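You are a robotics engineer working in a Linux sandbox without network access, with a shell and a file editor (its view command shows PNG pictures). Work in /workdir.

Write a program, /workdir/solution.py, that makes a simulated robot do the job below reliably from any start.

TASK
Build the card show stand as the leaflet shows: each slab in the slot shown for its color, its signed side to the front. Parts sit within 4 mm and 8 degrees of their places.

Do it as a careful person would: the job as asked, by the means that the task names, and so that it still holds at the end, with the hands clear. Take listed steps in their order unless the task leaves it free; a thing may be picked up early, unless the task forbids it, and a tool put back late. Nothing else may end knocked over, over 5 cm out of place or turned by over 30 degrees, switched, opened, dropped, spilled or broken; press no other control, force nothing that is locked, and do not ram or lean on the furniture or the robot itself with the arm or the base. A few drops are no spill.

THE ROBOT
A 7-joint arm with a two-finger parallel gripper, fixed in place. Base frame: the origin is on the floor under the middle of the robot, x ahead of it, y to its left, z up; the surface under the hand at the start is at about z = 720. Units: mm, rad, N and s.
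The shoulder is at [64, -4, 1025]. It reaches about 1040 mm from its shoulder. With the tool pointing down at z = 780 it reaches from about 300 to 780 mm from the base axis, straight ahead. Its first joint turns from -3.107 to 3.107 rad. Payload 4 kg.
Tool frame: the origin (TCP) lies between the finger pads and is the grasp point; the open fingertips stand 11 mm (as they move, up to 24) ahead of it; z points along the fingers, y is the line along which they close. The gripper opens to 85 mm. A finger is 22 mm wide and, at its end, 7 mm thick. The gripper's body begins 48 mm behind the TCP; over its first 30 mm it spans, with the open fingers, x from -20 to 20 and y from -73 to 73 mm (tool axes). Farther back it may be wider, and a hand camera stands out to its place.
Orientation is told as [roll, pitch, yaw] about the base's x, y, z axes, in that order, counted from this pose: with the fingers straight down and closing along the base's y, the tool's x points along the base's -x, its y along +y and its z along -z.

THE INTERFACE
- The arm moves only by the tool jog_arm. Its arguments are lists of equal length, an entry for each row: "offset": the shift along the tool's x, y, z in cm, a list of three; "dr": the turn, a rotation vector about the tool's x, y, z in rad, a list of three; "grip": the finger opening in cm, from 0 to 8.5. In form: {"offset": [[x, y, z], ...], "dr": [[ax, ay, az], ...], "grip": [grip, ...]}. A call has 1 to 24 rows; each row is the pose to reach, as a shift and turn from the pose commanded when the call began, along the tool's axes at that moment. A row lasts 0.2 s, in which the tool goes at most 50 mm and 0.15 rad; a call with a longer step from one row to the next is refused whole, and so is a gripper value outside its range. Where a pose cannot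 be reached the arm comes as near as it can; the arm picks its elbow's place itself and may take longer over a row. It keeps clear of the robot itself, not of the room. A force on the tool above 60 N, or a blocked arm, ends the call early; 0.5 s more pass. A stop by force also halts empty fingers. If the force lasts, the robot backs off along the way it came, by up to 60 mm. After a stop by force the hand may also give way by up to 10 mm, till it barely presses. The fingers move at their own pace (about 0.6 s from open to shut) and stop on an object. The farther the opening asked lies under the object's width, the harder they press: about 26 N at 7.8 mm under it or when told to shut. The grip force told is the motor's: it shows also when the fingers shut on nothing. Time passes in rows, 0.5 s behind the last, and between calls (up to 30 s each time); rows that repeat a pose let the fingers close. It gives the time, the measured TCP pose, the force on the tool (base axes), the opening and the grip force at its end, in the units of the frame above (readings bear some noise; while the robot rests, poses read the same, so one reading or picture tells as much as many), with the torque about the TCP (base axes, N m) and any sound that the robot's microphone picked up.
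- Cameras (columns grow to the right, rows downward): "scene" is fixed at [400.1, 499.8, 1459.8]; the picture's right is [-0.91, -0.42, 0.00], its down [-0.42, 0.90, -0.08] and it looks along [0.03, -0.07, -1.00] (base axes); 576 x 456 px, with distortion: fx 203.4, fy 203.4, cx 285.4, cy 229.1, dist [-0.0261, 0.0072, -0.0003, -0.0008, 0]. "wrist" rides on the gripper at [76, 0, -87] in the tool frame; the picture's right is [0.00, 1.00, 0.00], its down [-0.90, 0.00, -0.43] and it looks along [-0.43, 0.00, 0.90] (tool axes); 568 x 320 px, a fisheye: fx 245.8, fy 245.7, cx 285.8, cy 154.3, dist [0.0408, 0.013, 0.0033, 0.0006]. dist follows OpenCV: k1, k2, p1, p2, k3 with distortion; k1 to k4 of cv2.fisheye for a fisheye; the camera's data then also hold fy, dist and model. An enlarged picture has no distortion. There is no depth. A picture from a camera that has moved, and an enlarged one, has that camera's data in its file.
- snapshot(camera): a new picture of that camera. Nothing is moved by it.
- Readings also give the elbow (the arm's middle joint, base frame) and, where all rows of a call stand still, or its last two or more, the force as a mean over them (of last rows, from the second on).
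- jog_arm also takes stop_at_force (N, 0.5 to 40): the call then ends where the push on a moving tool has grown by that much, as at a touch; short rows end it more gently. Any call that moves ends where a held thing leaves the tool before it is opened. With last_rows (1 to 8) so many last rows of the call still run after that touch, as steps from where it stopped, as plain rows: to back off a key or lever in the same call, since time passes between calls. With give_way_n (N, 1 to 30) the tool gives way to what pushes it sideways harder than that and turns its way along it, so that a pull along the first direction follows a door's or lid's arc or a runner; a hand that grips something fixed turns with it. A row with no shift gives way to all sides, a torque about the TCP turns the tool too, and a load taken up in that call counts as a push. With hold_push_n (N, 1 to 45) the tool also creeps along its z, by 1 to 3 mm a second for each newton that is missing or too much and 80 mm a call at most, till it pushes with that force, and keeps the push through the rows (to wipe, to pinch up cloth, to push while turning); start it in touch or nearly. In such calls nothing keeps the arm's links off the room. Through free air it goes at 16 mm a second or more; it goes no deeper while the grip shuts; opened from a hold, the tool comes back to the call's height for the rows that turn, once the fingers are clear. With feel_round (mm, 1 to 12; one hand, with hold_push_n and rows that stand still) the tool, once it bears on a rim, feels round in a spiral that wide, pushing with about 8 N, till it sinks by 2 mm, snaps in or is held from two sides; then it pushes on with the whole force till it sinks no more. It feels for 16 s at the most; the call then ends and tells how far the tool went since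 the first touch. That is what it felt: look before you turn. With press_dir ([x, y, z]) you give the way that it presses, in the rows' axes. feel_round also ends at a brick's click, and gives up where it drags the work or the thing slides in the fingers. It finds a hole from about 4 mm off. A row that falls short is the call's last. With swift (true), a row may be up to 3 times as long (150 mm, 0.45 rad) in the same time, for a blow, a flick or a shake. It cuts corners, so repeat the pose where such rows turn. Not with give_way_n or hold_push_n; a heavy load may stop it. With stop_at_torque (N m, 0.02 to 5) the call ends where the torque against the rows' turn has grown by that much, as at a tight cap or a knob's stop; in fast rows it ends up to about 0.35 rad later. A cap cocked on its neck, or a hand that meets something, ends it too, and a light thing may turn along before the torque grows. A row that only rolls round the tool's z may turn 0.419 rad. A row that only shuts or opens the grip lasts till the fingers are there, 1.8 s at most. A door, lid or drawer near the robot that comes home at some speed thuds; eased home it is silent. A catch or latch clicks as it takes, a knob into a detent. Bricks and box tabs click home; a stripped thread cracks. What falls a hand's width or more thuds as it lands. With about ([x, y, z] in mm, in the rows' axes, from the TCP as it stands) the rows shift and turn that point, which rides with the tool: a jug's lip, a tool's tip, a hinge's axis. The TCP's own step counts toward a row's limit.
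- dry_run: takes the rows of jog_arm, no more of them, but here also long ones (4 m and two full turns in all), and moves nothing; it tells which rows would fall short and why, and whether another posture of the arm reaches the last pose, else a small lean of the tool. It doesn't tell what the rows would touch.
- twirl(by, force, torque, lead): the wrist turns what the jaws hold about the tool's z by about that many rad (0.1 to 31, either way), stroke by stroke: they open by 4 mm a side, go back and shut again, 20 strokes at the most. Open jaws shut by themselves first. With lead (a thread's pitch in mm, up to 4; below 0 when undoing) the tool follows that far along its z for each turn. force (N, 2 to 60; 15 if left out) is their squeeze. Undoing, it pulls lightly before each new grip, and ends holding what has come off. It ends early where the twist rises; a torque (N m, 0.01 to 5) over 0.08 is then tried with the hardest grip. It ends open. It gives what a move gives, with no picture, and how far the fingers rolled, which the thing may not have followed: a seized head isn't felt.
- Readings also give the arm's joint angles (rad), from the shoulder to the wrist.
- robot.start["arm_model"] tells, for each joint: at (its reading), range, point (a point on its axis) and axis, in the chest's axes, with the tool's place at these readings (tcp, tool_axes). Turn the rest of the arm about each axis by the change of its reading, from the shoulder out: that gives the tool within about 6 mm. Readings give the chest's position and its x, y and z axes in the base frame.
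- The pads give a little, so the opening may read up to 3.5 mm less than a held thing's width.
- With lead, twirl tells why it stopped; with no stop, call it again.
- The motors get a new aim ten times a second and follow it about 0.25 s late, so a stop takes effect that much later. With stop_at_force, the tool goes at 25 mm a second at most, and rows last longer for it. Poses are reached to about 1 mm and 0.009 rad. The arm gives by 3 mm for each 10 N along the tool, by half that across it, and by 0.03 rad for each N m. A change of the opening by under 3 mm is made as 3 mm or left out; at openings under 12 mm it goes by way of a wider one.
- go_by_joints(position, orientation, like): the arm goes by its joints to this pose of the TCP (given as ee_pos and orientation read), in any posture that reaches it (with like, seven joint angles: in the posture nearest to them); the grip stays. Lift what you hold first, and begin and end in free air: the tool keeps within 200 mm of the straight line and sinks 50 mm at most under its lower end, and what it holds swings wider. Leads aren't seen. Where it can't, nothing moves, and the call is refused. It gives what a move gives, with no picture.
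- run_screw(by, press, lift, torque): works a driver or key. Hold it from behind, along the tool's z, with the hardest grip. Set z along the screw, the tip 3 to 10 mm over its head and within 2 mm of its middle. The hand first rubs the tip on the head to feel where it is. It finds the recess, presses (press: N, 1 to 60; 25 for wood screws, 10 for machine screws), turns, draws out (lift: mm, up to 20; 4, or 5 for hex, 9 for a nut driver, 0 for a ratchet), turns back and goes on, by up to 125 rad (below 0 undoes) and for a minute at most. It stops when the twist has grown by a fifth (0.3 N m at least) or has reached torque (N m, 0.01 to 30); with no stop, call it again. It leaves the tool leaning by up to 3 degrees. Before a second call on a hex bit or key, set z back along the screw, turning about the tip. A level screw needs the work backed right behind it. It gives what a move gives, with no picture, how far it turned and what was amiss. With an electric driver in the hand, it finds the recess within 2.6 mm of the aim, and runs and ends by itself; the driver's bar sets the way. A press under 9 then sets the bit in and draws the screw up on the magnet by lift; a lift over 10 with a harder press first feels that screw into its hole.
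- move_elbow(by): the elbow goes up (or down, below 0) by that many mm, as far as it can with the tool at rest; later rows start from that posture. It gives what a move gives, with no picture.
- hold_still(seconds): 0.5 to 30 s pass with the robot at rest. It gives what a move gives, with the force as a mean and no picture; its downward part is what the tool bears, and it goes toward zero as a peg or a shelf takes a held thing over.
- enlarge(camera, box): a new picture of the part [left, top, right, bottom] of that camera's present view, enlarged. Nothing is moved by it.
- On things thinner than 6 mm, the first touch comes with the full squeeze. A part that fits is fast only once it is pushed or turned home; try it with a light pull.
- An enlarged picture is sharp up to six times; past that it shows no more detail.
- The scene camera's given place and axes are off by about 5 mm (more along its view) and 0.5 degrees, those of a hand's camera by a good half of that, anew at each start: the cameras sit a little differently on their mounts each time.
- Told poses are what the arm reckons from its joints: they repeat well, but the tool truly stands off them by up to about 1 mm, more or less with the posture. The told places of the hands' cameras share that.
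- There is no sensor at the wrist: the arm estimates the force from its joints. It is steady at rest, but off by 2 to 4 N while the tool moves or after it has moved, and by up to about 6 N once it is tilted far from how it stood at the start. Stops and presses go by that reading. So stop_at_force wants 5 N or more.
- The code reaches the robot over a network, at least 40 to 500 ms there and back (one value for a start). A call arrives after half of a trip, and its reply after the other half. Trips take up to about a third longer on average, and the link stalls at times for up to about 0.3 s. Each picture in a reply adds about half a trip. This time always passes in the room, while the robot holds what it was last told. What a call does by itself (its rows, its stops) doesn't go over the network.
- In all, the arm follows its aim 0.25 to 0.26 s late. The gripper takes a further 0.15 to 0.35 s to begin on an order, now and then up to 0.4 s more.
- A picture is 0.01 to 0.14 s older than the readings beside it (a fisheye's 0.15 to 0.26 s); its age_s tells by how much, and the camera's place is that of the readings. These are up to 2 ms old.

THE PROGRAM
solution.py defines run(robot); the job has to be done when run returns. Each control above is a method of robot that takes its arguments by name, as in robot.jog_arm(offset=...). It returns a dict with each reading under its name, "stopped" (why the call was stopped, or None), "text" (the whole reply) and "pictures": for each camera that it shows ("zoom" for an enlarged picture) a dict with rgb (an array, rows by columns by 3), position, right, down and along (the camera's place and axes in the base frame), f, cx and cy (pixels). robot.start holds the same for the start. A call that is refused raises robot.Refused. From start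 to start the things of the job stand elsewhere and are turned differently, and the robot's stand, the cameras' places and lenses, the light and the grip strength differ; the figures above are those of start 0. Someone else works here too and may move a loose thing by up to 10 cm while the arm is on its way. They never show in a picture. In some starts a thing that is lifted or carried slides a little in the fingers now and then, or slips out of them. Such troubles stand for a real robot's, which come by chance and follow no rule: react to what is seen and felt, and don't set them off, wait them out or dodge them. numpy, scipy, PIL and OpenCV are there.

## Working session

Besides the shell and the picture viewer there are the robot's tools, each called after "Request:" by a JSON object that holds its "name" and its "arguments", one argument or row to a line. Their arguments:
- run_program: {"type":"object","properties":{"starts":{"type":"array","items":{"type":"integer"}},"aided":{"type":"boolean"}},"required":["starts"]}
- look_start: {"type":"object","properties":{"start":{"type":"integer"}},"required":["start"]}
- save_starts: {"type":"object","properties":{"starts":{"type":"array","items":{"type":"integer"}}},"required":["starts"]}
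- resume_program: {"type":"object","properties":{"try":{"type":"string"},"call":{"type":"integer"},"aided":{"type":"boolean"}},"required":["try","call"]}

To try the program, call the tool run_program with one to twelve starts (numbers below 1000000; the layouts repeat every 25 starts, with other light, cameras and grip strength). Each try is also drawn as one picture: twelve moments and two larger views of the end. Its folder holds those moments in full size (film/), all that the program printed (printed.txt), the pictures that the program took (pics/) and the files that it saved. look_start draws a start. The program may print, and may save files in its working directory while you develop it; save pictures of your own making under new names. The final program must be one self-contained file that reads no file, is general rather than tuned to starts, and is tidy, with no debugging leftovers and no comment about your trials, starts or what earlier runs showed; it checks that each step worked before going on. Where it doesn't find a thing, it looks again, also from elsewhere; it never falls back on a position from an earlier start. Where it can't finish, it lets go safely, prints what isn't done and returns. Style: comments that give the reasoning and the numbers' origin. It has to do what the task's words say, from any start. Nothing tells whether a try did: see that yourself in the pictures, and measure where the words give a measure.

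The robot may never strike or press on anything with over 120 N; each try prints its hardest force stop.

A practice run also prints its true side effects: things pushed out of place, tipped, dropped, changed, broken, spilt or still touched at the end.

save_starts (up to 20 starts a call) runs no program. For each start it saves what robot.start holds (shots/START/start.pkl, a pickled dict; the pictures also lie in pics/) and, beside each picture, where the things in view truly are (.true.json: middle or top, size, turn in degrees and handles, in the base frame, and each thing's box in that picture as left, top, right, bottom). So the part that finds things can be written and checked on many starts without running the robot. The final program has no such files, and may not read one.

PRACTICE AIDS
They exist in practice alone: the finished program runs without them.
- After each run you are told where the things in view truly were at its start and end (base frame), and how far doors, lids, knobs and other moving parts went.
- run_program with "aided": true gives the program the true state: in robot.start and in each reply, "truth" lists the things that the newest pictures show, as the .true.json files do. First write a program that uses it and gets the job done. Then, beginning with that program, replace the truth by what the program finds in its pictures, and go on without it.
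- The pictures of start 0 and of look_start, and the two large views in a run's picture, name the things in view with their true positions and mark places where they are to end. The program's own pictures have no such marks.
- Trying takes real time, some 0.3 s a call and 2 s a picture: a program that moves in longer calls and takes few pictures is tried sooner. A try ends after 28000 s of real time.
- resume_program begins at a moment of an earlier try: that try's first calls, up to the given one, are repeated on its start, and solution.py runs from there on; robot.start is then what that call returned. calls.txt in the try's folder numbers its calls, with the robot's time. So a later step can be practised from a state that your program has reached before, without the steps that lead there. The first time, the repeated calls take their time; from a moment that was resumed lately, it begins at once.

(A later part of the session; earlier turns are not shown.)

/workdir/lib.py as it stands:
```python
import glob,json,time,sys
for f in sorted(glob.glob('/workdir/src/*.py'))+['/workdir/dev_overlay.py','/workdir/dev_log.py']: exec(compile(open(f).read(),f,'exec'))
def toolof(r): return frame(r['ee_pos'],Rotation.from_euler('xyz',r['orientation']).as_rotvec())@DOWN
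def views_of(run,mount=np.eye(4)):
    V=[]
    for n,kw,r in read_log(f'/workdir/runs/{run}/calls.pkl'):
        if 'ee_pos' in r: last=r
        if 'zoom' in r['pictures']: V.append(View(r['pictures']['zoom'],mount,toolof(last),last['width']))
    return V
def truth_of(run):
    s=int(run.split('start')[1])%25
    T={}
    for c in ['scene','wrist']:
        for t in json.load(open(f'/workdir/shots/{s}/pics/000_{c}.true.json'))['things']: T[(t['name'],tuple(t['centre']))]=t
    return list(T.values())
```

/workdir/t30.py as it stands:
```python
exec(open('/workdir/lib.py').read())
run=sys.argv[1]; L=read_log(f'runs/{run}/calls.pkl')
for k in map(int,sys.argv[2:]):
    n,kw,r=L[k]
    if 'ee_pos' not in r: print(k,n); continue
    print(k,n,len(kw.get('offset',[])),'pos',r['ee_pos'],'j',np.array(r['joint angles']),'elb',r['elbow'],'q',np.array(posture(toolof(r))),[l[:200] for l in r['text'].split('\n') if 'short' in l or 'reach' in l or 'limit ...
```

Request:
{"name": "run_program", "arguments": {
  "starts": [76,77,79,80,81,82,84,86],
  "aided": true
}}

```text
start 76: the program ran to its end; ended at 1207 s after 666 calls; force stops 0; side effects: none; picture: runs/025_start76/film.png
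truly, at the start (base frame, mm): display base middle [390.0, 351.0, 732.0], turned 118.0 degrees; short post middle [199.0, 616.0, 766.0], turned -44.0 degrees; short post middle [155.0, 657.0, 766.0], turned -44.0 degrees; slotted rail middle [85.0, 540.0, 751.0], turned -44.0 degrees; tall post middle [242.0, 574.0, 799.0], turned -44.0 degrees; tall post middle [112.0, 699.0, 799.0], turned -44.0 degrees; slotted rail middle [132.0, 590.0, 751.0], turned -44.0 degrees; autograph slab middle [591.0, 55.0, 794.0], turned -43.0 degrees; autograph slab middle [559.0, 173.0, 794.0], turned 137.0 degrees; autograph slab middle [546.0, 7.0, 794.0], turned 137.0 degrees; autograph slab middle [635.0, 102.0, 794.0], turned -43.0 degrees; autograph slab middle [471.0, 78.0, 794.0], turned -43.0 degrees; autograph slab middle [515.0, 126.0, 794.0], turned -43.0 degrees; foam block middle [131.0, 589.0, 730.0], turned -44.0 degrees
truly, at the end (base frame, mm): display base middle [390.0, 351.0, 732.0], turned 118.0 degrees; short post middle [438.0, 261.0, 770.0], turned -152.0 degrees; short post middle [341.0, 442.0, 770.0], turned 118.0 degrees; slotted rail middle [339.0, 323.0, 870.0], turned -61.0 degrees; tall post middle [388.0, 233.0, 803.0], turned -151.0 degrees; tall post middle [290.0, 414.0, 803.0], turned 28.0 degrees; slotted rail middle [390.0, 351.0, 805.0], turned 118.0 degrees; autograph slab middle [462.0, 340.0, 797.0], turned 118.0 degrees; autograph slab middle [419.0, 418.0, 797.0], turned 118.0 degrees; autograph slab middle [410.0, 312.0, 869.0], turned 118.0 degrees; autograph slab middle [369.0, 389.0, 869.0], turned 118.0 degrees; autograph slab middle [360.0, 285.0, 934.0], turned 118.0 degrees; autograph slab middle [318.0, 362.0, 934.0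], turned 118.0 degrees
  123 #57   untwist [ 2.15 -1.01  2.58  1.42 -0.44  1.46  2.28] -> [-0.08  0.01  0.08  1.66  0.    1.46  0.03] None
  156 #78 DROP left tall post [348. 421. 769.]
  157 #79 TROUBLE in deliver injected drop poa:1.00 w 0.0 F [-0.6, 0.7, -0.2] 
Trying again: injected drop.
  587 #330 DROP orange slab [384. 256. 921.]
  588 #331 TROUBLE in deliver injected drop sor:1.00 w 0.0 F [1.2, 0.6, -1.0] 
Trying again: injected drop.
The stand is built.
 1207 #666 done, real 2111 s, cpu 233 s

start 77: the program ran to its end; ended at 2600 s after 1138 calls; force stops 0; side effects: none; picture: runs/025_start77/film.png
truly, at the start (base frame, mm): display base middle [431.0, 270.0, 732.0], turned 141.0 degrees; short post middle [318.0, 532.0, 766.0], turned -41.0 degrees; short post middle [273.0, 572.0, 766.0], turned -41.0 degrees; slotted rail middle [208.0, 452.0, 751.0], turned -41.0 degrees; tall post middle [363.0, 492.0, 799.0], turned -41.0 degrees; tall post middle [228.0, 611.0, 799.0], turned -41.0 degrees; slotted rail middle [253.0, 503.0, 751.0], turned -41.0 degrees; autograph slab middle [739.0, 6.0, 794.0], turned -41.0 degrees; autograph slab middle [703.0, 124.0, 794.0], turned 139.0 degrees; autograph slab middle [696.0, -43.0, 794.0], turned 139.0 degrees; autograph slab middle [782.0, 55.0, 794.0], turned -41.0 degrees; autograph slab middle [618.0, 26.0, 794.0], turned -41.0 degrees; autograph slab middle [661.0, 75.0, 794.0], turned -41.0 degrees; foam block middle [252.0, 502.0, 730.0], turned -41.0 degrees
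truly, at the end (base frame, mm): display base middle [431.0, 270.0, 732.0], turned 141.0 degrees; short post middle [511.0, 205.0, 770.0], turned 51.0 degrees; short post middle [352.0, 335.0, 770.0], turned 51.0 degrees; slotted rail middle [395.0, 225.0, 870.0], turned -39.0 degrees; tall post middle [474.0, 159.0, 803.0], turned 51.0 degrees; tall post middle [315.0, 290.0, 803.0], turned 51.0 degrees; slotted rail middle [431.0, 270.0, 805.0], turned -39.0 degrees; autograph slab middle [502.0, 286.0, 797.0], turned 141.0 degrees; autograph slab middle [434.0, 342.0, 797.0], turned 141.0 degrees; autograph slab middle [465.0, 242.0, 869.0], turned 141.0 degrees; autograph slab middle [398.0, 297.0, 869.0], turned 141.0 degrees; autograph slab middle [430.0, 197.0, 934.0], turned 141.0 degrees; autograph slab middle [361.0, 253.0, 934.0], turned 141.0 degrees
   64 #35 TROUBLE in calibrate the base is not where it was bwa:1.00 w 85.3 F [-1.2, 0.6, 0.4] 
Trying again: the base is not where it was.
  126 #73 TROUBLE in calibrate the base is not where it was bwa:1.00 w 85.3 F [-1.0, -1.0, 1.5] 
Trying again: the base is not where it was.
  181 #111 TROUBLE in calibrate the base is not where it was bwa:1.00 w 85.3 F [1.3, -0.9, -0.8] 
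Trying again: the base is not where it was.
  610 #351 DROP middle rail [368. 391. 913.]
  612 #352 TROUBLE in deliver injected drop rwa:0.99 w 0.0 F [0.0, 1.5, -0.1] 
Trying again: injected drop.
  759 #405   no grip middle rail cpu 5
  796 #411 TROUBLE in pick the middle rail could not be gripped where it was  w 0.0 F [-0.5, 0.8, 0.1] 
Trying again: the middle rail could not be gripped where it was.
  939 #463   no grip middle rail cpu 4
  975 #469 TROUBLE in pick the middle rail could not be gripped where it was  w 0.0 F [0.5, 0.5, 0.1] 
Trying again: the middle rail could not be gripped where it was.
 1061 #505   no grip middle rail cpu 4
 1104 #512 TROUBLE in pick the middle rail could not be gripped where it was  w 0.0 F [-0.7, 0.3, -0.1] 
Trying again: the middle rail could not be gripped where it was.
 1255 #565   no grip middle rail cpu 7
 1300 #571 TROUBLE in pick the middle rail could not be gripped where it was  w 0.0 F [0.7, 2.9, 0.9] 
Trying again: the middle rail could not be gripped where it was.
 1445 #623   no grip middle rail cpu 4
 1485 #629 TROUBLE in pick the middle rail could not be gripped where it was  w 0.0 F [0.2, 3.4, 0.6] 
Trying again: the middle rail could not be gripped where it was.
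 2093 #921 DROP red slab [731.  25. 891.]
 2095 #922 TROUBLE in deliver injected drop sre:1.00 w 0.0 F [-0.1, 2.9, -0.4] 
Trying again: injected drop.
 2204 #963   untwist [ 1.12  0.98  0.91  0.84  2.68 -1.14 -0.56] -> [ 0.69  0.05 -0.04  1.66  0.    1.43 -0.11] None
The stand is built.
 2599 #1138 done, real 4093 s, cpu 837 s

start 79: the program ran to its end; ended at 1076 s after 652 calls; force stops 0; side effects: none; picture: runs/025_start79/film.png
truly, at the start (base frame, mm): display base middle [515.0, 371.0, 732.0], turned 78.0 degrees; short post middle [347.0, 655.0, 766.0], turned -40.0 degrees; short post middle [301.0, 693.0, 766.0], turned -40.0 degrees; slotted rail middle [239.0, 572.0, 751.0], turned -40.0 degrees; tall post middle [393.0, 616.0, 799.0], turned -40.0 degrees; tall post middle [255.0, 731.0, 799.0], turned -40.0 degrees; slotted rail middle [282.0, 624.0, 751.0], turned -40.0 degrees; autograph slab middle [779.0, 87.0, 794.0], turned -41.0 degrees; autograph slab middle [743.0, 205.0, 794.0], turned 139.0 degrees; autograph slab middle [736.0, 38.0, 794.0], turned 139.0 degrees; autograph slab middle [821.0, 136.0, 794.0], turned -41.0 degrees; autograph slab middle [658.0, 107.0, 794.0], turned -41.0 degrees; autograph slab middle [700.0, 156.0, 794.0], turned -41.0 degrees; sorting block middle [739.0, 121.0, 734.0], turned -41.0 degrees
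truly, at the end (base frame, mm): display base middle [515.0, 371.0, 732.0], turned 78.0 degrees; short post middle [494.0, 270.0, 770.0], turned -12.0 degrees; short post middle [537.0, 471.0, 770.0], turned 78.0 degrees; slotted rail middle [458.0, 383.0, 870.0], turned -102.0 degrees; tall post middle [437.0, 282.0, 803.0], turned -12.0 degrees; tall post middle [480.0, 483.0, 803.0], turned -12.0 degrees; slotted rail middle [515.0, 370.0, 805.0], turned -102.0 degrees; autograph slab middle [562.0, 315.0, 797.0], turned 78.0 degrees; autograph slab middle [581.0, 402.0, 797.0], turned 78.0 degrees; autograph slab middle [505.0, 328.0, 869.0], turned 78.0 degrees; autograph slab middle [524.0, 413.0, 869.0], turned 78.0 degrees; autograph slab middle [449.0, 340.0, 934.0], turned 78.0 degrees; autograph slab middle [467.0, 425.0, 934.0], turned 78.0 degrees
  365 #230 DROP middle rail [282. 623. 912.]
  367 #231 TROUBLE in deliver injected drop rwa:0.99 w 0.0 F [0.7, -0.7, -0.4] 
Trying again: injected drop.
  605 #374 DROP green slab [539. 304. 856.]
  607 #375 TROUBLE in deliver injected drop sgr:1.00 w 0.0 F [1.0, -0.7, -0.1] 
Trying again: injected drop.
The stand is built.
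 1076 #652 done, real 1873 s, cpu 187 s

start 80: the program ran to its end; ended at 896 s after 583 calls; force stops 0; side effects: none; picture: runs/025_start80/film.png
truly, at the start (base frame, mm): display base middle [455.0, 338.0, 732.0], turned 163.0 degrees; short post middle [279.0, 594.0, 766.0], turned -43.0 degrees; short post middle [236.0, 635.0, 766.0], turned -43.0 degrees; slotted rail middle [167.0, 517.0, 751.0], turned -43.0 degrees; tall post middle [323.0, 553.0, 799.0], turned -43.0 degrees; tall post middle [192.0, 676.0, 799.0], turned -43.0 degrees; slotted rail middle [213.0, 567.0, 751.0], turned -43.0 degrees; autograph slab middle [687.0, 45.0, 794.0], turned -42.0 degrees; autograph slab middle [653.0, 163.0, 794.0], turned 138.0 degrees; autograph slab middle [644.0, -4.0, 794.0], turned 138.0 degrees; autograph slab middle [731.0, 93.0, 794.0], turned -42.0 degrees; autograph slab middle [566.0, 66.0, 794.0], turned -42.0 degrees; autograph slab middle [610.0, 114.0, 794.0], turned -42.0 degrees; sorting block middle [648.0, 80.0, 734.0], turned -42.0 degrees; foam block middle [212.0, 566.0, 730.0], turned -43.0 degrees
truly, at the end (base frame, mm): display base middle [455.0, 338.0, 732.0], turned 163.0 degrees; short post middle [554.0, 308.0, 770.0], turned 73.0 degrees; short post middle [357.0, 368.0, 770.0], turned 73.0 degrees; slotted rail middle [439.0, 282.0, 870.0], turned -17.0 degrees; tall post middle [340.0, 313.0, 803.0], turned 72.0 degrees; slotted rail middle [455.0, 338.0, 805.0], turned 163.0 degrees; autograph slab middle [515.0, 380.0, 797.0], turned 163.0 degrees; autograph slab middle [430.0, 406.0, 797.0], turned 163.0 degrees; autograph slab middle [497.0, 325.0, 869.0], turned 163.0 degrees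; autograph slab middle [413.0, 351.0, 869.0], turned 163.0 degrees; autograph slab middle [481.0, 270.0, 934.0], turned 162.0 degrees; autograph slab middle [397.0, 295.0, 934.0], turned 163.0 degrees
  121 #70 DROP left tall post [534. 262. 770.]
  123 #71 TROUBLE in deliver injected drop poa:1.00 w 19.9 F [0.0, 1.4, -1.2] 
Trying again: injected drop.
  128 #76 TROUBLE in see_joint the left tall post is not in the hand as it was poa:0.45 w 19.9 F [0.9, 0.4, -0.9] 
Trying again: the left tall post is not in the hand as it was.
  133 #78 TROUBLE in carry the left tall post can't be put in as it is held poa:0.45 w 19.9 F [0.0, 0.6, -0.2] 
Trying again: the left tall post can't be put in as it is held.
  502 #333 DROP orange slab [567.  71. 921.]
  503 #334 TROUBLE in deliver injected drop sor:1.00 w 0.0 F [0.6, -0.3, -0.7] 
Trying again: injected drop.
The stand is built.
  896 #583 done, real 1646 s, cpu 147 s

start 81: the program ran to its end; ended at 2005 s after 970 calls; force stops 0; side effects: none; picture: runs/025_start81/film.png
truly, at the start (base frame, mm): display base middle [442.0, 325.0, 732.0], turned 138.0 degrees; short post middle [304.0, 631.0, 766.0], turned -32.0 degrees; short post middle [253.0, 662.0, 766.0], turned -32.0 degrees; slotted rail middle [208.0, 534.0, 751.0], turned -32.0 degrees; tall post middle [355.0, 599.0, 799.0], turned -32.0 degrees; tall post middle [202.0, 694.0, 799.0], turned -32.0 degrees; slotted rail middle [244.0, 591.0, 751.0], turned -32.0 degrees; autograph slab middle [688.0, 76.0, 794.0], turned -68.0 degrees; autograph slab middle [708.0, 197.0, 794.0], turned 112.0 degrees; autograph slab middle [628.0, 51.0, 794.0], turned 112.0 degrees; autograph slab middle [748.0, 101.0, 794.0], turned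 -68.0 degrees; autograph slab middle [588.0, 147.0, 794.0], turned -68.0 degrees; autograph slab middle [648.0, 172.0, 794.0], turned -68.0 degrees; foam block middle [244.0, 591.0, 730.0], turned -32.0 degrees
truly, at the end (base frame, mm): display base middle [442.0, 325.0, 732.0], turned 138.0 degrees; short post middle [518.0, 257.0, 770.0], turned 49.0 degrees; short post middle [365.0, 394.0, 770.0], turned 49.0 degrees; slotted rail middle [403.0, 282.0, 870.0], turned -42.0 degrees; tall post middle [480.0, 213.0, 803.0], turned 48.0 degrees; tall post middle [327.0, 351.0, 803.0], turned 50.0 degrees; slotted rail middle [410.0, 350.0, 759.0], turned 162.0 degrees; autograph slab middle [514.0, 339.0, 797.0], turned 139.0 degrees; autograph slab middle [447.0, 399.0, 797.0], turned 139.0 degrees; autograph slab middle [628.0, 51.0, 794.0], turned 112.0 degrees; autograph slab middle [748.0, 101.0, 794.0], turned -68.0 degrees; autograph slab middle [436.0, 253.0, 934.0], turned 138.0 degrees; autograph slab middle [370.0, 312.0, 934.0], turned 138.0 degrees; foam block middle [244.0, 591.0, 730.0], turned -32.0 degrees
  403 #236 DROP middle rail [428. 363. 912.]
  405 #237 TROUBLE in deliver injected drop rwa:1.00 w 0.0 F [-0.1, -0.8, -0.3] 
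Trying again: injected drop.
  910 #470 TROUBLE in carry the red slab keeps shifting sre:1.00 bwa:0.90 w 6.5 F [0.9, 0.7, -0.7] 
Trying again: the red slab keeps shifting.
  949 #502 TROUBLE in carry the red slab keeps shifting sre:1.00 bwa:0.88 w 6.5 F [0.6, 0.9, -1.4] 
Trying again: the red slab keeps shifting.
 1037 #567 TROUBLE in carry the red slab keeps shifting sre:1.00 bwa:0.91 w 6.5 F [1.1, 0.9, -0.4] 
Trying again: the red slab keeps shifting.
 1113 #622 DROP yellow slab [601. 309. 904.]
 1114 #623 TROUBLE in deliver injected drop sye:1.00 w 0.0 F [1.7, -0.2, -0.3] 
Trying again: injected drop.
Trying again: the middle rail was not found.
 1684 #857   no grip middle rail cpu 11
 1730 #864 TROUBLE in pick the middle rail could not be gripped where it was  w 0.0 F [1.9, 0.2, 0.6] 
Trying again: the middle rail could not be gripped where it was.
 1823 #904   no grip middle rail cpu 12
 1864 #910 TROUBLE in pick the middle rail could not be gripped where it was  w 0.0 F [2.1, -0.5, 0.0] 
Trying again: the middle rail could not be gripped where it was.
 1950 #949   no grip middle rail cpu 12
 1950 #949 TROUBLE in pick the middle rail could not be gripped where it was  w 85.1 F [1.3, 0.9, -0.5] 
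Trying again: the middle rail could not be gripped where it was.
Not done: middle rail, green slab, blue slab
 2005 #970 done, real 3494 s, cpu 823 s

start 82: the program ran to its end; ended at 1974 s after 952 calls; force stops 0; side effects: none; picture: runs/025_start82/film.png
truly, at the start (base frame, mm): display base middle [556.0, 391.0, 732.0], turned -34.0 degrees; short post middle [362.0, 630.0, 766.0], turned -40.0 degrees; short post middle [316.0, 669.0, 766.0], turned -40.0 degrees; slotted rail middle [253.0, 548.0, 751.0], turned -40.0 degrees; tall post middle [407.0, 591.0, 799.0], turned -40.0 degrees; tall post middle [270.0, 707.0, 799.0], turned -40.0 degrees; slotted rail middle [297.0, 600.0, 751.0], turned -40.0 degrees; autograph slab middle [745.0, 119.0, 794.0], turned -39.0 degrees; autograph slab middle [704.0, 235.0, 794.0], turned 141.0 degrees; autograph slab middle [704.0, 69.0, 794.0], turned 141.0 degrees; autograph slab middle [785.0, 170.0, 794.0], turned -39.0 degrees; autograph slab middle [623.0, 134.0, 794.0], turned -39.0 degrees; autograph slab middle [664.0, 184.0, 794.0], turned -39.0 degrees
truly, at the end (base frame, mm): display base middle [556.0, 391.0, 732.0], turned -34.0 degrees; short post middle [470.0, 448.0, 770.0], turned 146.0 degrees; short post middle [642.0, 333.0, 770.0], turned -124.0 degrees; slotted rail middle [588.0, 439.0, 870.0], turned 146.0 degrees; tall post middle [503.0, 496.0, 803.0], turned -34.0 degrees; tall post middle [674.0, 382.0, 803.0], turned -34.0 degrees; slotted rail middle [556.0, 391.0, 805.0], turned 146.0 degrees; autograph slab middle [488.0, 367.0, 797.0], turned -34.0 degrees; autograph slab middle [561.0, 318.0, 797.0], turned -34.0 degrees; autograph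 slab middle [521.0, 416.0, 869.0], turned -34.0 degrees; autograph slab middle [593.0, 366.0, 869.0], turned -34.0 degrees; autograph slab middle [552.0, 464.0, 934.0], turned -34.0 degrees; autograph slab middle [625.0, 415.0, 934.0], turned -34.0 degrees
  297 #159 DROP left short post [470. 448. 862.]
  299 #160 TROUBLE in deliver injected drop poa:0.99 w 0.0 F [-0.5, 0.1, 1.0] 
Trying again: injected drop.
  412 #207 TROUBLE in see_loose the left short post is not where it was poa:0.00 w 39.6 F [-0.2, 0.7, -0.3] 
Trying again: the left short post is not where it was.
 1002 #511 DROP red slab [487. 367. 769.]
 1004 #512 TROUBLE in deliver injected drop sre:1.00 w 6.4 F [2.0, 0.2, 0.7] 
Trying again: injected drop.
 1044 #541 TROUBLE in carry the red slab keeps shifting sre:0.93 bwa:0.92 w 6.4 F [-0.5, 0.5, -0.6] 
Trying again: the red slab keeps shifting.
 1088 #561 TROUBLE in see_loose the red slab is not where it was sre:0.48 w 26.8 F [-0.8, 0.0, 0.2] 
Trying again: the red slab is not where it was.
 1337 #688 TROUBLE in insert the red slab does not go in sre:0.90 bwa:0.89 w 6.4 F [-0.6, -1.4, -2.1] 
Trying again: the red slab does not go in.
 1409 #738 TROUBLE in deliver the red slab is not in its place sre:0.34 w 12.0 F [0.4, 1.3, -1.1] 
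Trying again: the red slab is not in its place.
 1430 #746 TROUBLE in survey a move was cut short (out of reach) sre:0.34 w 85.2 F [0.2, -0.9, -0.4] 
Trying again: a move was cut short (out of reach).
 1452 #753   untwist [ 0.29  0.69 -0.31  1.01 -0.26  1.51 -1.04] -> [ 0.55  0.06 -0.16  1.66  0.01  1.43 -0.11] None
 1535 #789   no grip red slab cpu 14
 1586 #797 TROUBLE in pick the red slab could not be gripped where it was  w 0.0 F [-0.5, -2.0, -1.3] 
Trying again: the red slab could not be gripped where it was.
 1667 #833   no grip red slab cpu 10
 1714 #840 TROUBLE in pick the red slab could not be gripped where it was  w 0.0 F [0.7, 0.3, -1.1] 
Trying again: the red slab could not be gripped where it was.
The stand is built.
 1973 #952 done, real 3293 s, cpu 544 s

start 84: the program ran to its end; ended at 1488 s after 814 calls; force stops 0; side effects: none; picture: runs/025_start84/film.png
truly, at the start (base frame, mm): display base middle [439.0, 334.0, 732.0], turned -61.0 degrees; short post middle [278.0, 600.0, 766.0], turned -49.0 degrees; short post middle [239.0, 646.0, 766.0], turned -49.0 degrees; slotted rail middle [158.0, 537.0, 751.0], turned -49.0 degrees; tall post middle [317.0, 555.0, 799.0], turned -49.0 degrees; tall post middle [200.0, 691.0, 799.0], turned -49.0 degrees; slotted rail middle [209.0, 581.0, 751.0], turned -49.0 degrees; autograph slab middle [666.0, 11.0, 794.0], turned -65.0 degrees; autograph slab middle [682.0, 133.0, 794.0], turned 115.0 degrees; autograph slab middle [607.0, -16.0, 794.0], turned 115.0 degrees; autograph slab middle [725.0, 39.0, 794.0], turned -65.0 degrees; autograph slab middle [564.0, 79.0, 794.0], turned -65.0 degrees; autograph slab middle [623.0, 106.0, 794.0], turned -65.0 degrees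; foam block middle [209.0, 580.0, 730.0], turned -49.0 degrees
truly, at the end (base frame, mm): display base middle [439.0, 334.0, 732.0], turned -61.0 degrees; short post middle [388.0, 424.0, 770.0], turned -151.0 degrees; short post middle [489.0, 244.0, 770.0], turned -61.0 degrees; slotted rail middle [490.0, 362.0, 870.0], turned 119.0 degrees; tall post middle [439.0, 452.0, 803.0], turned -61.0 degrees; tall post middle [540.0, 273.0, 803.0], turned -151.0 degrees; slotted rail middle [439.0, 334.0, 805.0], turned -61.0 degrees; autograph slab middle [367.0, 344.0, 797.0], turned -61.0 degrees; autograph slab middle [410.0, 267.0, 797.0], turned -61.0 degrees; autograph slab middle [418.0, 372.0, 869.0], turned -61.0 degrees; autograph slab middle [461.0, 295.0, 869.0], turned -61.0 degrees; autograph slab middle [468.0, 400.0, 934.0], turned -61.0 degrees; autograph slab middle [511.0, 324.0, 934.0], turned -61.0 degrees
  201 #129 DROP top rail [196. 530. 901.]
  202 #130 TROUBLE in deliver injected drop rwa:1.00 w 0.0 F [-1.9, 0.1, -2.9] 
Trying again: injected drop.
  532 #340 DROP purple slab [623. 105. 982.]
  533 #341 TROUBLE in deliver injected drop spu:1.00 w 0.0 F [-1.5, 0.8, 1.0] 
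Trying again: injected drop.
 1054 #586 TROUBLE in pick the fingers missed the yellow slab sye:0.88 w 26.0 F [-1.7, 1.5, 1.1] 
Trying again: the fingers missed the yellow slab.
Not done: red slab
 1488 #814 done, real 2566 s, cpu 423 s

start 86: the program ran to its end; ended at 1193 s after 688 calls; force stops 0; side effects: none; picture: runs/025_start86/film.png
truly, at the start (base frame, mm): display base middle [424.0, 350.0, 732.0], turned -99.0 degrees; short post middle [280.0, 588.0, 766.0], turned -48.0 degrees; short post middle [240.0, 633.0, 766.0], turned -48.0 degrees; slotted rail middle [161.0, 522.0, 751.0], turned -48.0 degrees; tall post middle [320.0, 544.0, 799.0], turned -48.0 degrees; tall post middle [200.0, 678.0, 799.0], turned -48.0 degrees; slotted rail middle [212.0, 567.0, 751.0], turned -48.0 degrees; autograph slab middle [624.0, 52.0, 794.0], turned -46.0 degrees; autograph slab middle [598.0, 172.0, 794.0], turned 134.0 degrees; autograph slab middle [577.0, 7.0, 794.0], turned 134.0 degrees; autograph slab middle [671.0, 97.0, 794.0], turned -46.0 degrees; autograph slab middle [505.0, 82.0, 794.0], turned -46.0 degrees; autograph slab middle [552.0, 127.0, 794.0], turned -46.0 degrees; sorting block middle [588.0, 90.0, 734.0], turned -46.0 degrees
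truly, at the end (base frame, mm): display base middle [424.0, 350.0, 732.0], turned -99.0 degrees; short post middle [440.0, 451.0, 770.0], turned 171.0 degrees; short post middle [407.0, 248.0, 770.0], turned -99.0 degrees; slotted rail middle [481.0, 341.0, 870.0], turned 81.0 degrees; tall post middle [497.0, 443.0, 803.0], turned 171.0 degrees; tall post middle [465.0, 239.0, 803.0], turned 171.0 degrees; slotted rail middle [424.0, 350.0, 805.0], turned 81.0 degrees; autograph slab middle [373.0, 402.0, 797.0], turned -99.0 degrees; autograph slab middle [360.0, 315.0, 797.0], turned -99.0 degrees; autograph slab middle [431.0, 393.0, 869.0], turned -99.0 degrees; autograph slab middle [417.0, 306.0, 869.0], turned -99.0 degrees; autograph slab middle [488.0, 385.0, 934.0], turned -99.0 degrees; autograph slab middle [474.0, 298.0, 934.0], turned -99.0 degrees
  263 #163 DROP top rail [232. 505. 902.]
  265 #164 TROUBLE in deliver injected drop rwa:1.00 w 0.0 F [1.2, 0.5, 1.9] 
Trying again: injected drop.
  572 #351 DROP orange slab [516. 276. 921.]
  573 #352 TROUBLE in deliver injected drop sor:1.00 w 0.0 F [0.8, -2.0, -1.3] 
Trying again: injected drop.
The stand is built.
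 1192 #688 done, real 2090 s, cpu 210 s
```

```bash
cd /workdir; head -8 runs/025_start77/trace.txt | cut -c1-250; ls runs/025_start77/ov_0[0-9]* | head; ls runs/025_start77/pics | head -30; head -8 runs/025_start76/trace.txt | cut -c1-250;  python3 t30.py 025_start76 0 10 20 25 30 35 40 45 50
```

```text
    0 #1   can_go True every row is in reach [ 0.73  0.38 -0.08  1.43  0.03  1.33  2.33]
   64 #35 TROUBLE in calibrate the base is not where it was bwa:1.00 w 85.3 F [-1.2, 0.6, 0.4] 
  126 #73 TROUBLE in calibrate the base is not where it was bwa:1.00 w 85.3 F [-1.0, -1.0, 1.5] 
  181 #111 TROUBLE in calibrate the base is not where it was bwa:1.00 w 85.3 F [1.3, -0.9, -0.8] 
  242 #153 calibrate [ 70.6   2.1 -83.4] base [431.44 270.13 744.56] 140.7 bwa:1.00 cpu 1
  242 #153 check_parts lost: rack, foam, left tall post, right tall post, top rail, left short post, right short post, middle rail, orange slab, purple slab, green slab, blue slab, red slab, yellow slab  cpu 0
  242 #153 find_standing lost:   cpu 30
  285 #159 look_for_label ors:618,26,794/-42/0 pus:661,75,794/-42/0 grs:696,-43,794/138/0 bls:782,55,794/-41/0 res:739,6,794/-41/0 yes:704,124,794/139/0 sor:1.00 spu:1.00 sgr:1.00 sbl:1.00 sre:1.00 sye:0.94 cpu 0
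runs/025_start77/ov_035_calibrate.jpg
runs/025_start77/ov_073_calibrate.jpg
000_scene.json
000_scene.png
000_wrist.json
000_wrist.png
003_zoom.json
003_zoom.png
007_zoom.json
007_zoom.png
011_zoom.json
011_zoom.png
014_zoom.json
014_zoom.png
018_zoom.json
018_zoom.png
021_zoom.json
021_zoom.png
027_zoom.json
027_zoom.png
030_zoom.json
030_zoom.png
034_zoom.json
034_zoom.png
039_zoom.json
039_zoom.png
043_zoom.json
043_zoom.png
051_zoom.json
051_zoom.png
054_zoom.json
054_zoom.png
    0 #1   can_go True every row is in reach [ 1.67  0.37 -0.01  1.37  0.    1.41  1.46]
   48 #39 calibrate [ 74.3   0.7 -87.7] base [388.58 351.29 743.92] 118.3 bwa:1.00 cpu 2
   48 #39 check_parts lost: rack, foam, left tall post, right tall post, top rail, left short post, right short post, middle rail, orange slab, purple slab, green slab, blue slab, red slab, yellow slab  cpu 0
   48 #39 find_standing lost:   cpu 39
   83 #42 look_for_label ors:469,80,794/-42/0 pus:510,131,796/136/0? grs:544,8,794/135/0 bls:634,103,794/-45/0 res:589,55,794/-43/0 yes:558,172,793/136/0 sor:0.99 spu:0.44 sgr:0.97 sbl:0.99 sre:1.00 sye:0.70 cpu 0
   97 #49   elbow 1003.1 1314.1 1329 [ 0.5 -0.  -0.7] [-1  0  0] [-0.1 -0.2 -0.5] [ 1 -3 -1] None
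   99 #51 look_for_label ors:469,80,794/-42/0 pus:510,131,796/-44/0 grs:544,8,794/135/0 bls:634,103,794/-45/0 res:589,55,794/-43/0 yes:558,172,793/136/0 spu:0.52 cpu 0
   99 #51 survey rat:551,92,734/137/0 fot:131,588,730/136/0 lep:241,574,799/48/0 rip:111,698,799/46/0 tor:84,540,751/136/0 lep:198,615,767/50/0 rip:154,657,767/49/0 mir:131,589,751/136/0 ors:469,80,794/-42/0 pus:510,131,796/-44/0 grs:544,8,794/135/0 
0 start 0 pos [9.0, 459.3, 1055.1] j [ 1.67  0.37 -0.01  1.37  0.    1.41  1.46] elb [49.8, 153.2, 1417.4] q [573.68   1.4    1.46  -0.  ] []
10 dry_run
20 jog_arm 16 pos [452.6, 336.1, 1084.9] j [ 0.61  0.61 -0.01  0.9  -0.15  1.77  2.3 ] elb [261.0, 134.9, 1369.0] q [663.86   1.76   2.3   -0.15] []
25 enlarge
30 jog_arm 10 pos [277.9, 252.6, 988.4] j [ 1.33 -0.21  0.29  2.4   0.5   0.46 -0.69] elb [46.1, -84.0, 1437.3] q [286.88   0.42  -0.5    0.32] []
35 enlarge
40 dry_run
45 enlarge
50 jog_arm 7 pos [510.2, -66.7, 916.8] j [ 2.15 -1.01  2.58  1.42 -0.44  1.46  2.28] elb [270.0, -286.1, 1251.0] q [566.77   1.65   2.53  -0.79] []
```

```bash
cd /workdir && grep -v "elbow" runs/025_start84/trace.txt | awk '$1>930' | cut -c1-230 | head -90
```

```text
  934 #531 see_built blue slab [ 0.2 -1.3  0.2] [-9 -2 -5] sbl:1.00 cpu 0
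  934 #531   plan red slab open 26 [ 0.  0. 65.] [array([ 0.15,  0.04, 28.  ])] down 1.00 cpu 12
  951 #535 see_loose red slab [ 0.1 -0.3  0.1] [-2  0 -8] sre:1.00 cpu 0
  955 #538 see_loose red slab [ 0.2  0.3 -0.1] [-1  0  5] sre:1.00 cpu 0
  967 #548 pick red slab w 6.4 at [  0.   0. 100.] tool z [ 0.  0. -1.] q [629.05   1.2    1.98   0.  ]  cpu 12
  974 #552 see_joint held [-0.  0.  0.] [0 0 0] stand [-0.7  0.2 -0.2] [0 1 0] sre:1.00 bwa:0.93 cpu 0
  979 #554 carry to stand roll 0.11/0.17 depth 11.2 down 0.99 q [445.37   0.71   1.15   0.07] j [-0.31  0.73  0.95]  cpu 1
  979 #555 see_joint held [-0.  -0.1 -0. ] [-1  0  0] stand [ 0.6 -0.4  0.4] [0 0 1] sre:1.00 bwa:0.93 cpu 0
  982 #557 insert True off [ 0.1  0.  -0.2] F [-0.7  1.8 -0.8]   cpu 0
  988 #561 see_built red slab [0.4 0.3 0.1] [-4 -4 -2] sre:1.00 cpu 0
  988 #561   plan yellow slab open 26 [ 0.  0. 65.] [array([ 0.01, -0.04, 28.  ])] down 1.00 cpu 13
 1009 #566 see_loose yellow slab [-0.3 -6.9 -0.4] [  0   0 -11] sye:0.94 cpu 0
 1012 #568   plan yellow slab open 26 [ 0.  0. 65.] [array([ 0.01, -0.04, 28.  ])] down 1.00 cpu 13
 1027 #572 see_loose yellow slab [ 0.3  0.2 -0.3] [ 1  0 -2] sye:0.95 cpu 1
 1032 #575 see_loose yellow slab [-0.1 -0.4 -0.3] [25  2 12] sye:0.88 cpu 1
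 1042 #583   cut short  F [-14.6  -6.   34.4] w 30.0 [  2.4   2.6 -25.4] [-12   4   2] []
 1050 #585   cut short  F [-2.3  1.2  3.7] w 26.8 [ 0.2  5.2 -2.3] [-85   7   1] ["out of reach, approached as far as the arm can: row 1 (row 1: the arm can't take that pose from this posture; short by 0.0 mm and 0.087 rad)"]
 1054 #586   cut short  F [-1.7  1.5  1.1] w 26.0 [ -3.5 -12.5  28.1] [-81   4   4] []
 1054 #586 TROUBLE in pick the fingers missed the yellow slab sye:0.88 w 26.0 F [-1.7, 1.5, 1.1] 
 1078 #608 check_parts lost: rack, purple slab, yellow slab  cpu 5
 1078 #608 find_standing lost: purple slab  cpu 9
 1078 #608   hunt slab purple (array([660.43,  88.17, 790.77]), array([ 0.04,  1.  , -0.05])) 0.40
 1139 #626   hunt slab purple (array([663.32, 127.95, 802.28]), array([0.49, 0.19, 0.85])) 0.89
 1139 #626 find_fallen pus:663,128,802/-69/32  cpu 33
 1175 #639 look_for_label pus:663,128,802/-69/32 yes:702,144,795/112/0? sye:1.00 cpu 1
 1175 #639 survey rat:650,67,734/111/0 fot:208,580,729/131/0 pus:663,128,802/-69/32 yes:702,144,795/112/0?  cpu 49
 1175 #639   plan purple slab open 85 [ 0.  0. 65.] [array([ 0.,  0., 28.])] down 0.98 cpu 7
 1186 #643 see_loose purple slab [ 0.5 -0.  -0.2] [ 0  0 -2] spu:0.99 cpu 0
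 1194 #649 see_loose purple slab [-0.1 -0.3 -0.1] [0 0 0] spu:1.00 cpu 0
 1204 #657 pick purple slab w 80.0 at [ 0.  0. 67.] tool z [ 0.    0.68 -0.73] q [565.46   0.76   0.21  -0.04]  cpu 7
 1212 #661 see_joint held [ 0.3  0.4 -0.1] [0 0 0] stand [-0. -0.  0.] [0 0 0] spu:1.00 tpa:1.00 cpu 0
 1216 #663 carry to rack! roll 0.00/0.00 depth 22.0 down 0.73 q [354.58   0.52  -0.35   0.89] j [-0.35 -0.37  0.02]  cpu 0
 1216 #664 see_joint held [-0.   0.1 -0. ] [1 0 0] stand [-0. -0.  0.] [0 0 0] spu:1.00 tpa:1.00 cpu 0
 1223 #669 insert True off [0.5 0.3 0.2] F [-0.7  0.7  1.6]   cpu 0
 1235 #676 see_loose purple slab [ 0.1  0.1 -0.2] [-1  0 -4] spu:1.00 cpu 0
 1243 #682 see_loose purple slab [0.  0.3 0.2] [0 0 4] spu:1.00 cpu 0
 1255 #692 pick purple slab w 6.4 at [ -0.   0. 100.] tool z [ 0.  0. -1.] q [571.92   1.05   1.95  -0.  ]  cpu 2
 1260 #696 see_joint held [ 0. -0. -0.] [0 0 1] stand [-0.1 -0.2 -0.3] [-1  0  0] spu:1.00 bwa:0.90 rwa:0.93 cpu 0
 1265 #698 carry to stand roll 0.00/0.00 depth 15.0 down 1.00 q [630.12   1.43   1.45   0.  ] j [-0.58  1.47  1.23]  cpu 0
 1265 #699 see_joint held [ 0. -0. -0.] [0 0 1] stand [-0.   0.1  0.2] [1 0 1] spu:1.00 bwa:0.84 rwa:0.83 cpu 0
 1272 #704 insert True off [0.2 0.1 0.3] F [-1.2  0.3  1. ]   cpu 0
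 1277 #708 see_built purple slab [ 0.2 -0.3 -0.1] [ 1 -1  1] spu:1.00 cpu 0
 1284 #712 look_for_label yes:702,144,795/112/0 sye:0.95 cpu 0
 1284 #712   plan yellow slab open 26 [ 0.  0. 65.] [array([-0.03, -0.  , 28.  ])] down 1.00 cpu 15
 1304 #716 see_loose yellow slab [ 0.3 -0.3 -0.5] [-24  -1  16] sye:1.00 cpu 1
 1312 #722 see_loose yellow slab [-0.5 -1.3 -0.6] [  0   0 -21] sye:0.82 cpu 0
 1324 #732 pick yellow slab w 6.4 at [  0.  -0. 108.] tool z [-0.01  0.   -1.  ] q [670.2    1.31   1.73   0.01]  cpu 16
 1333 #736 see_joint held [ -0.   -0.  -10.4] [0 0 1] stand [ 0.8  0.3 -0.2] [ 1 -2  0] sye:0.87 bwa:0.92 cpu 1
 1336 #739 see_joint held [-0.   0.1  0. ] [1 0 1] stand [-0.4  0.3 -0.1] [ 1  0 -1] sye:0.85 bwa:0.93 cpu 1
 1341 #741 carry to stand roll 0.08/0.17 depth 14.9 down 1.00 q [441.15   0.77  -1.74   0.02] j [ 0.43  0.79 -1.49]  cpu 3
 1341 #742 see_joint held [ 0.2 -0.1  0. ] [ 0 -1 -1] stand [-0.2 -0.5  0.5] [ 0 -1  1] sye:0.81 bwa:0.96 cpu 1
 1348 #747   cut short stopped in row 9: the force on the tool changed by as much a F [-1.4  1.   2.4] w 6.4 [ 1.1 -0.2 -3.6] [ 6 13  0] []
 1348 #747 insert True off [0.4 1.2 5.2] F [-1.4  1.   2.4] stopped in row 9: th  cpu 1
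 1353 #751 see_built yellow slab [-0.4  0.3  0. ] [-2  5  0] sye:1.00 cpu 0
 1367 #758 see_built orange slab [-0.8 -0.2 -0.5] [-2  2  0] sor:1.00 cpu 0
 1367 #758 see_built purple slab [-0.3 -0.2 -0.4] [-1  1  0] spu:1.00 cpu 0
 1367 #758 see_built green slab [ 0.2 -0.  -0.4] [ 1 -1 -2] sgr:0.83 cpu 0
 1367 #758 see_built blue slab [-0.   0.2 -0. ] [0 2 5] sbl:0.91 cpu 0
 1367 #758 see_built red slab [ 0.   0.1 -0.1] [-4  1  0] sre:0.72 cpu 0
 1367 #758 see_built yellow slab [-0.2  0.1  0.1] [-3  3 -1] sye:0.93 cpu 0
 1367 #758 see_built orange slab [ 0.2 -0.3 -0.2] [-1  1  1] sor:1.00 cpu 0
 1367 #758 see_built purple slab [ 0.3 -0.3 -0.5] [-3  1  1] spu:1.00 cpu 0
 1367 #758 see_built green slab [ 0.4 -0.2  0.1] [-1  0 -1] sgr:0.96 cpu 0
 1367 #758 see_built blue slab [ 0.6  0.2 -0.2] [-2 -2 -2] sbl:0.95 cpu 0
 1367 #758 see_built red slab [-0.5  0.6 -0.1] [36 -2  8] sre:0.79 cpu 0
 1367 #758 see_built yellow slab [ 0.4  0.2 -0.2] [-4 -4 -1] sye:0.81 cpu 0
 1367 #758 inspect ora:-2 pur:-1 gre:-1 blu:-2 red:36 yel:-3  cpu 4
 1379 #763   cut short stopped in row 5: the force on the tool changed by as much a F [0.6 1.1 0.2] w 12.0 [ 1.2  1.4 -5.7] [-7 -5 -3] []
 1381 #764 straighten red slab  cpu 0
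 1399 #772 see_built orange slab [-0.6 -0.2 -0.3] [-1  0 -2] sor:1.00 cpu 0
 1399 #772 see_built purple slab [-0.4 -0.3 -0.3] [-1  0  0] spu:1.00 cpu 0
 1399 #772 see_built green slab [ 0.2 -0.  -0.4] [ 1 -2 -3] sgr:0.82 cpu 0
 1399 #772 see_built blue slab [0.  0.1 0.1] [1 0 5] sbl:0.87 cpu 0
 1399 #772 see_built red slab [-0.2  0.  -0.1] [-2  0 -1] sre:0.73 cpu 0
 1399 #772 see_built yellow slab [-0.3 -0.   0.2] [-3  3  0] sye:0.97 cpu 0
 1399 #772 see_built orange slab [ 0.2 -0.4 -0.2] [0 0 0] sor:1.00 cpu 0
 1399 #772 see_built purple slab [ 0.4 -0.2 -0.5] [-3  0  1] spu:1.00 cpu 0
 1399 #772 see_built green slab [ 0.4 -0.2  0. ] [-1  0 -1] sgr:0.96 cpu 0
 1399 #772 see_built blue slab [ 0.5  0.1 -0.1] [-2 -2 -3] sbl:0.95 cpu 0
 1399 #772 see_built red slab [-0.6  0.5 -0.2] [37 -1  7] sre:0.84 cpu 0
 1399 #772 see_built yellow slab [ 0.4  0.2 -0.2] [-4 -3 -1] sye:0.81 cpu 0
 1399 #772 inspect ora:-1 pur:-1 gre:-1 blu:-2 red:37 yel:-3  cpu 5
 1414 #779   cut short stopped in row 6: the force on the tool changed by as much a F [-1.8  1.5  2.1] w 12.0 [-0.1  2.4 -6.1] [-16  -3  -5] []
 1416 #780 straighten red slab  cpu 0
 1434 #788 see_built orange slab [-0.7 -0.2 -0.3] [-1  0 -1] sor:1.00 cpu 0
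 1434 #788 see_built purple slab [-0.4 -0.3 -0.2] [0 1 0] spu:1.00 cpu 0
 1434 #788 see_built green slab [ 0.1 -0.  -0.4] [ 1 -2 -2] sgr:0.83 cpu 0
 1434 #788 see_built blue slab [0.2 0.1 0.2] [ 2 -1  3] sbl:0.88 cpu 0
 1434 #788 see_built red slab [ 0.1 -0.   0. ] [-2 -1 -2] sre:0.80 cpu 0
 1434 #788 see_built yellow slab [-0.3 -0.   0.2] [-3  3 -1] sye:0.97 cpu 0
```

```bash
cd /workdir && cat montage.py; python3 montage.py /tmp/m.png runs/025_start77/pics/027_zoom.png runs/025_start77/pics/030_zoom.png runs/025_start77/pics/034_zoom.png runs/025_start77/ov_035_calibrate.jpg runs/025_start84/ov_758_see_built.jpg runs/025_start84/ov_361_hunt.jpg; ls runs/025_start84/ov_3[4-9]* runs/025_start84/ov_4[0-4]*hunt*; grep -v "elbow" runs/025_start84/trace.txt | awk '$1>530 && $1<800' | cut -c1-230 | head -14
```

```text
import sys, cv2, numpy as np
out=sys.argv[1]; cols=int(sys.argv[2]); fs=sys.argv[3:]
ims=[cv2.imread(f) for f in fs]
h=max(i.shape[0] for i in ims); w=max(i.shape[1] for i in ims)
rows=(len(ims)+cols-1)//cols
M=np.zeros((rows*h,cols*w,3),np.uint8)
for k,i in enumerate(ims):
    M[k//cols*h:k//cols*h+i.shape[0],k%cols*w:k%cols*w+i.shape[1]]=i
cv2.imwrite(out,M)
runs/025_start84/ov_362_hunt.jpg
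runs/025_start84/ov_380_hunt.jpg
runs/025_start84/ov_396_hunt.jpg
runs/025_start84/ov_425_hunt.jpg
runs/025_start84/ov_441_hunt.jpg
  532 #340 DROP purple slab [623. 105. 982.]
  533 #341 TROUBLE in deliver injected drop spu:1.00 w 0.0 F [-1.5, 0.8, 1.0] 
  553 #362 check_parts lost: purple slab  cpu 2
  553 #362 find_standing lost: purple slab  cpu 3
  553 #362   hunt slab purple (array([696.78,  70.66, 799.96]), array([-0.47,  0.88,  0.06])) 0.45
  605 #380   hunt slab purple (array([690.34,  85.64, 817.62]), array([-0.42,  0.88, -0.23])) 0.34
  605 #380   hunt slab purple (array([684.92, 100.75, 912.03]), array([-0.1 ,  0.51, -0.86])) 0.41
  655 #396   hunt slab purple (array([656.31, 111.24, 912.77]), array([ 0.36,  0.31, -0.88])) 0.39
  655 #396 find_fallen pus:None  cpu 56
  698 #425 find_standing lost: purple slab  cpu 9
  698 #425   hunt slab purple (array([698.56,  68.76, 795.4 ]), array([-0.49,  0.86,  0.14])) 0.45
  754 #441   hunt slab purple (array([682.55,  90.24, 803.69]), array([-0.49,  0.87, -0.  ])) 0.36
  754 #441   hunt slab purple (array([668.08, 130.5 , 917.02]), array([ 0.2 ,  0.01, -0.98])) 0.43Traceback (most recent call last):
  File "/workdir/montage.py", line 2, in <module>
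    out=sys.argv[1]; cols=int(sys.argv[2]); fs=sys.argv[3:]
                          ~~~^^^^^^^^^^^^^
ValueError: invalid literal for int() with base 10: 'runs/025_start77/pics/027_zoom.png'
```

```bash
cd /workdir && python3 montage.py /tmp/m.png 3 runs/025_start77/pics/027_zoom.png runs/025_start77/pics/030_zoom.png runs/025_start77/pics/034_zoom.png runs/025_start77/ov_035_calibrate.jpg runs/025_start77/ov_073_calibrate.jpg runs/025_start84/ov_758_see_built.jpg; python3 montage.py /tmp/m2.png 1 runs/025_start84/ov_380_hunt.jpg runs/025_start84/ov_396_hunt.jpg runs/025_start84/ov_441_hunt.jpg
```

```text
(no output)
```

View /tmp/m.png

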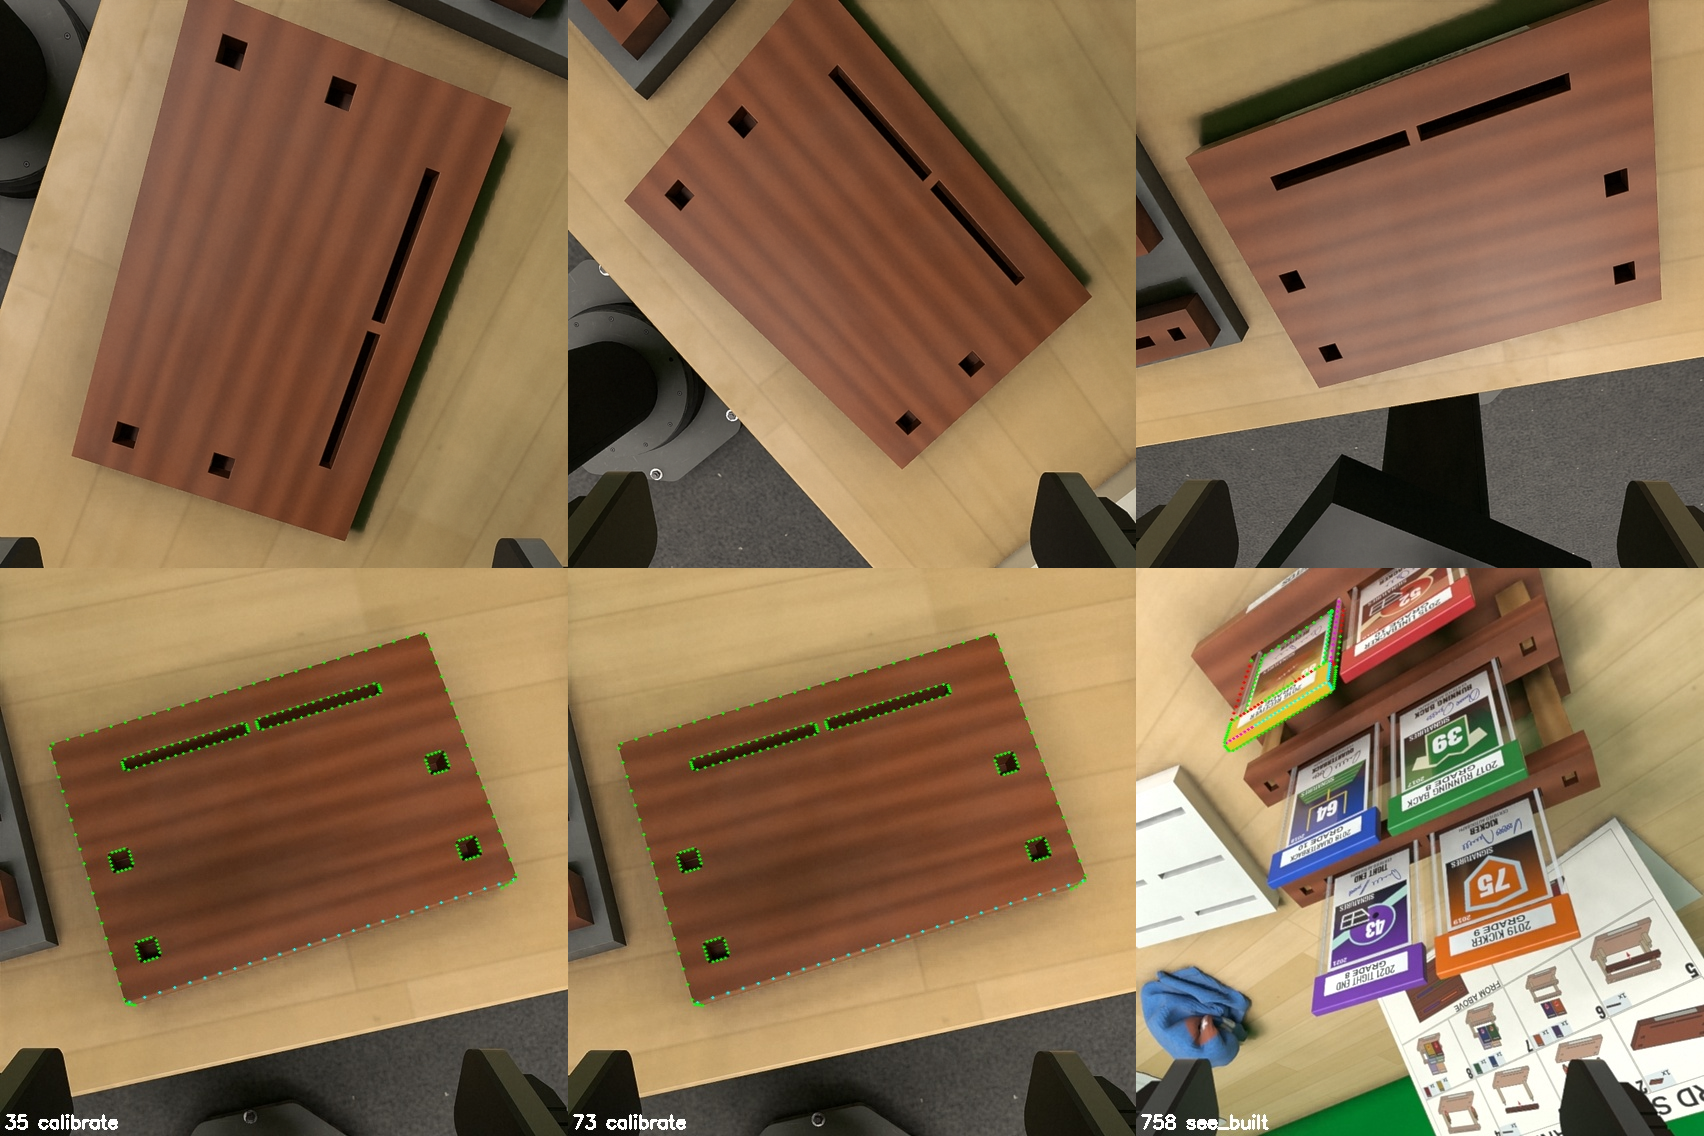

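View /tmp/m2.png

```text
read_image /tmp/m2.png failed: ret.returncode=1, ret.stderr=b'convert: the picture is 4800x1200 pixels; each side may be at most 4096\n'
```

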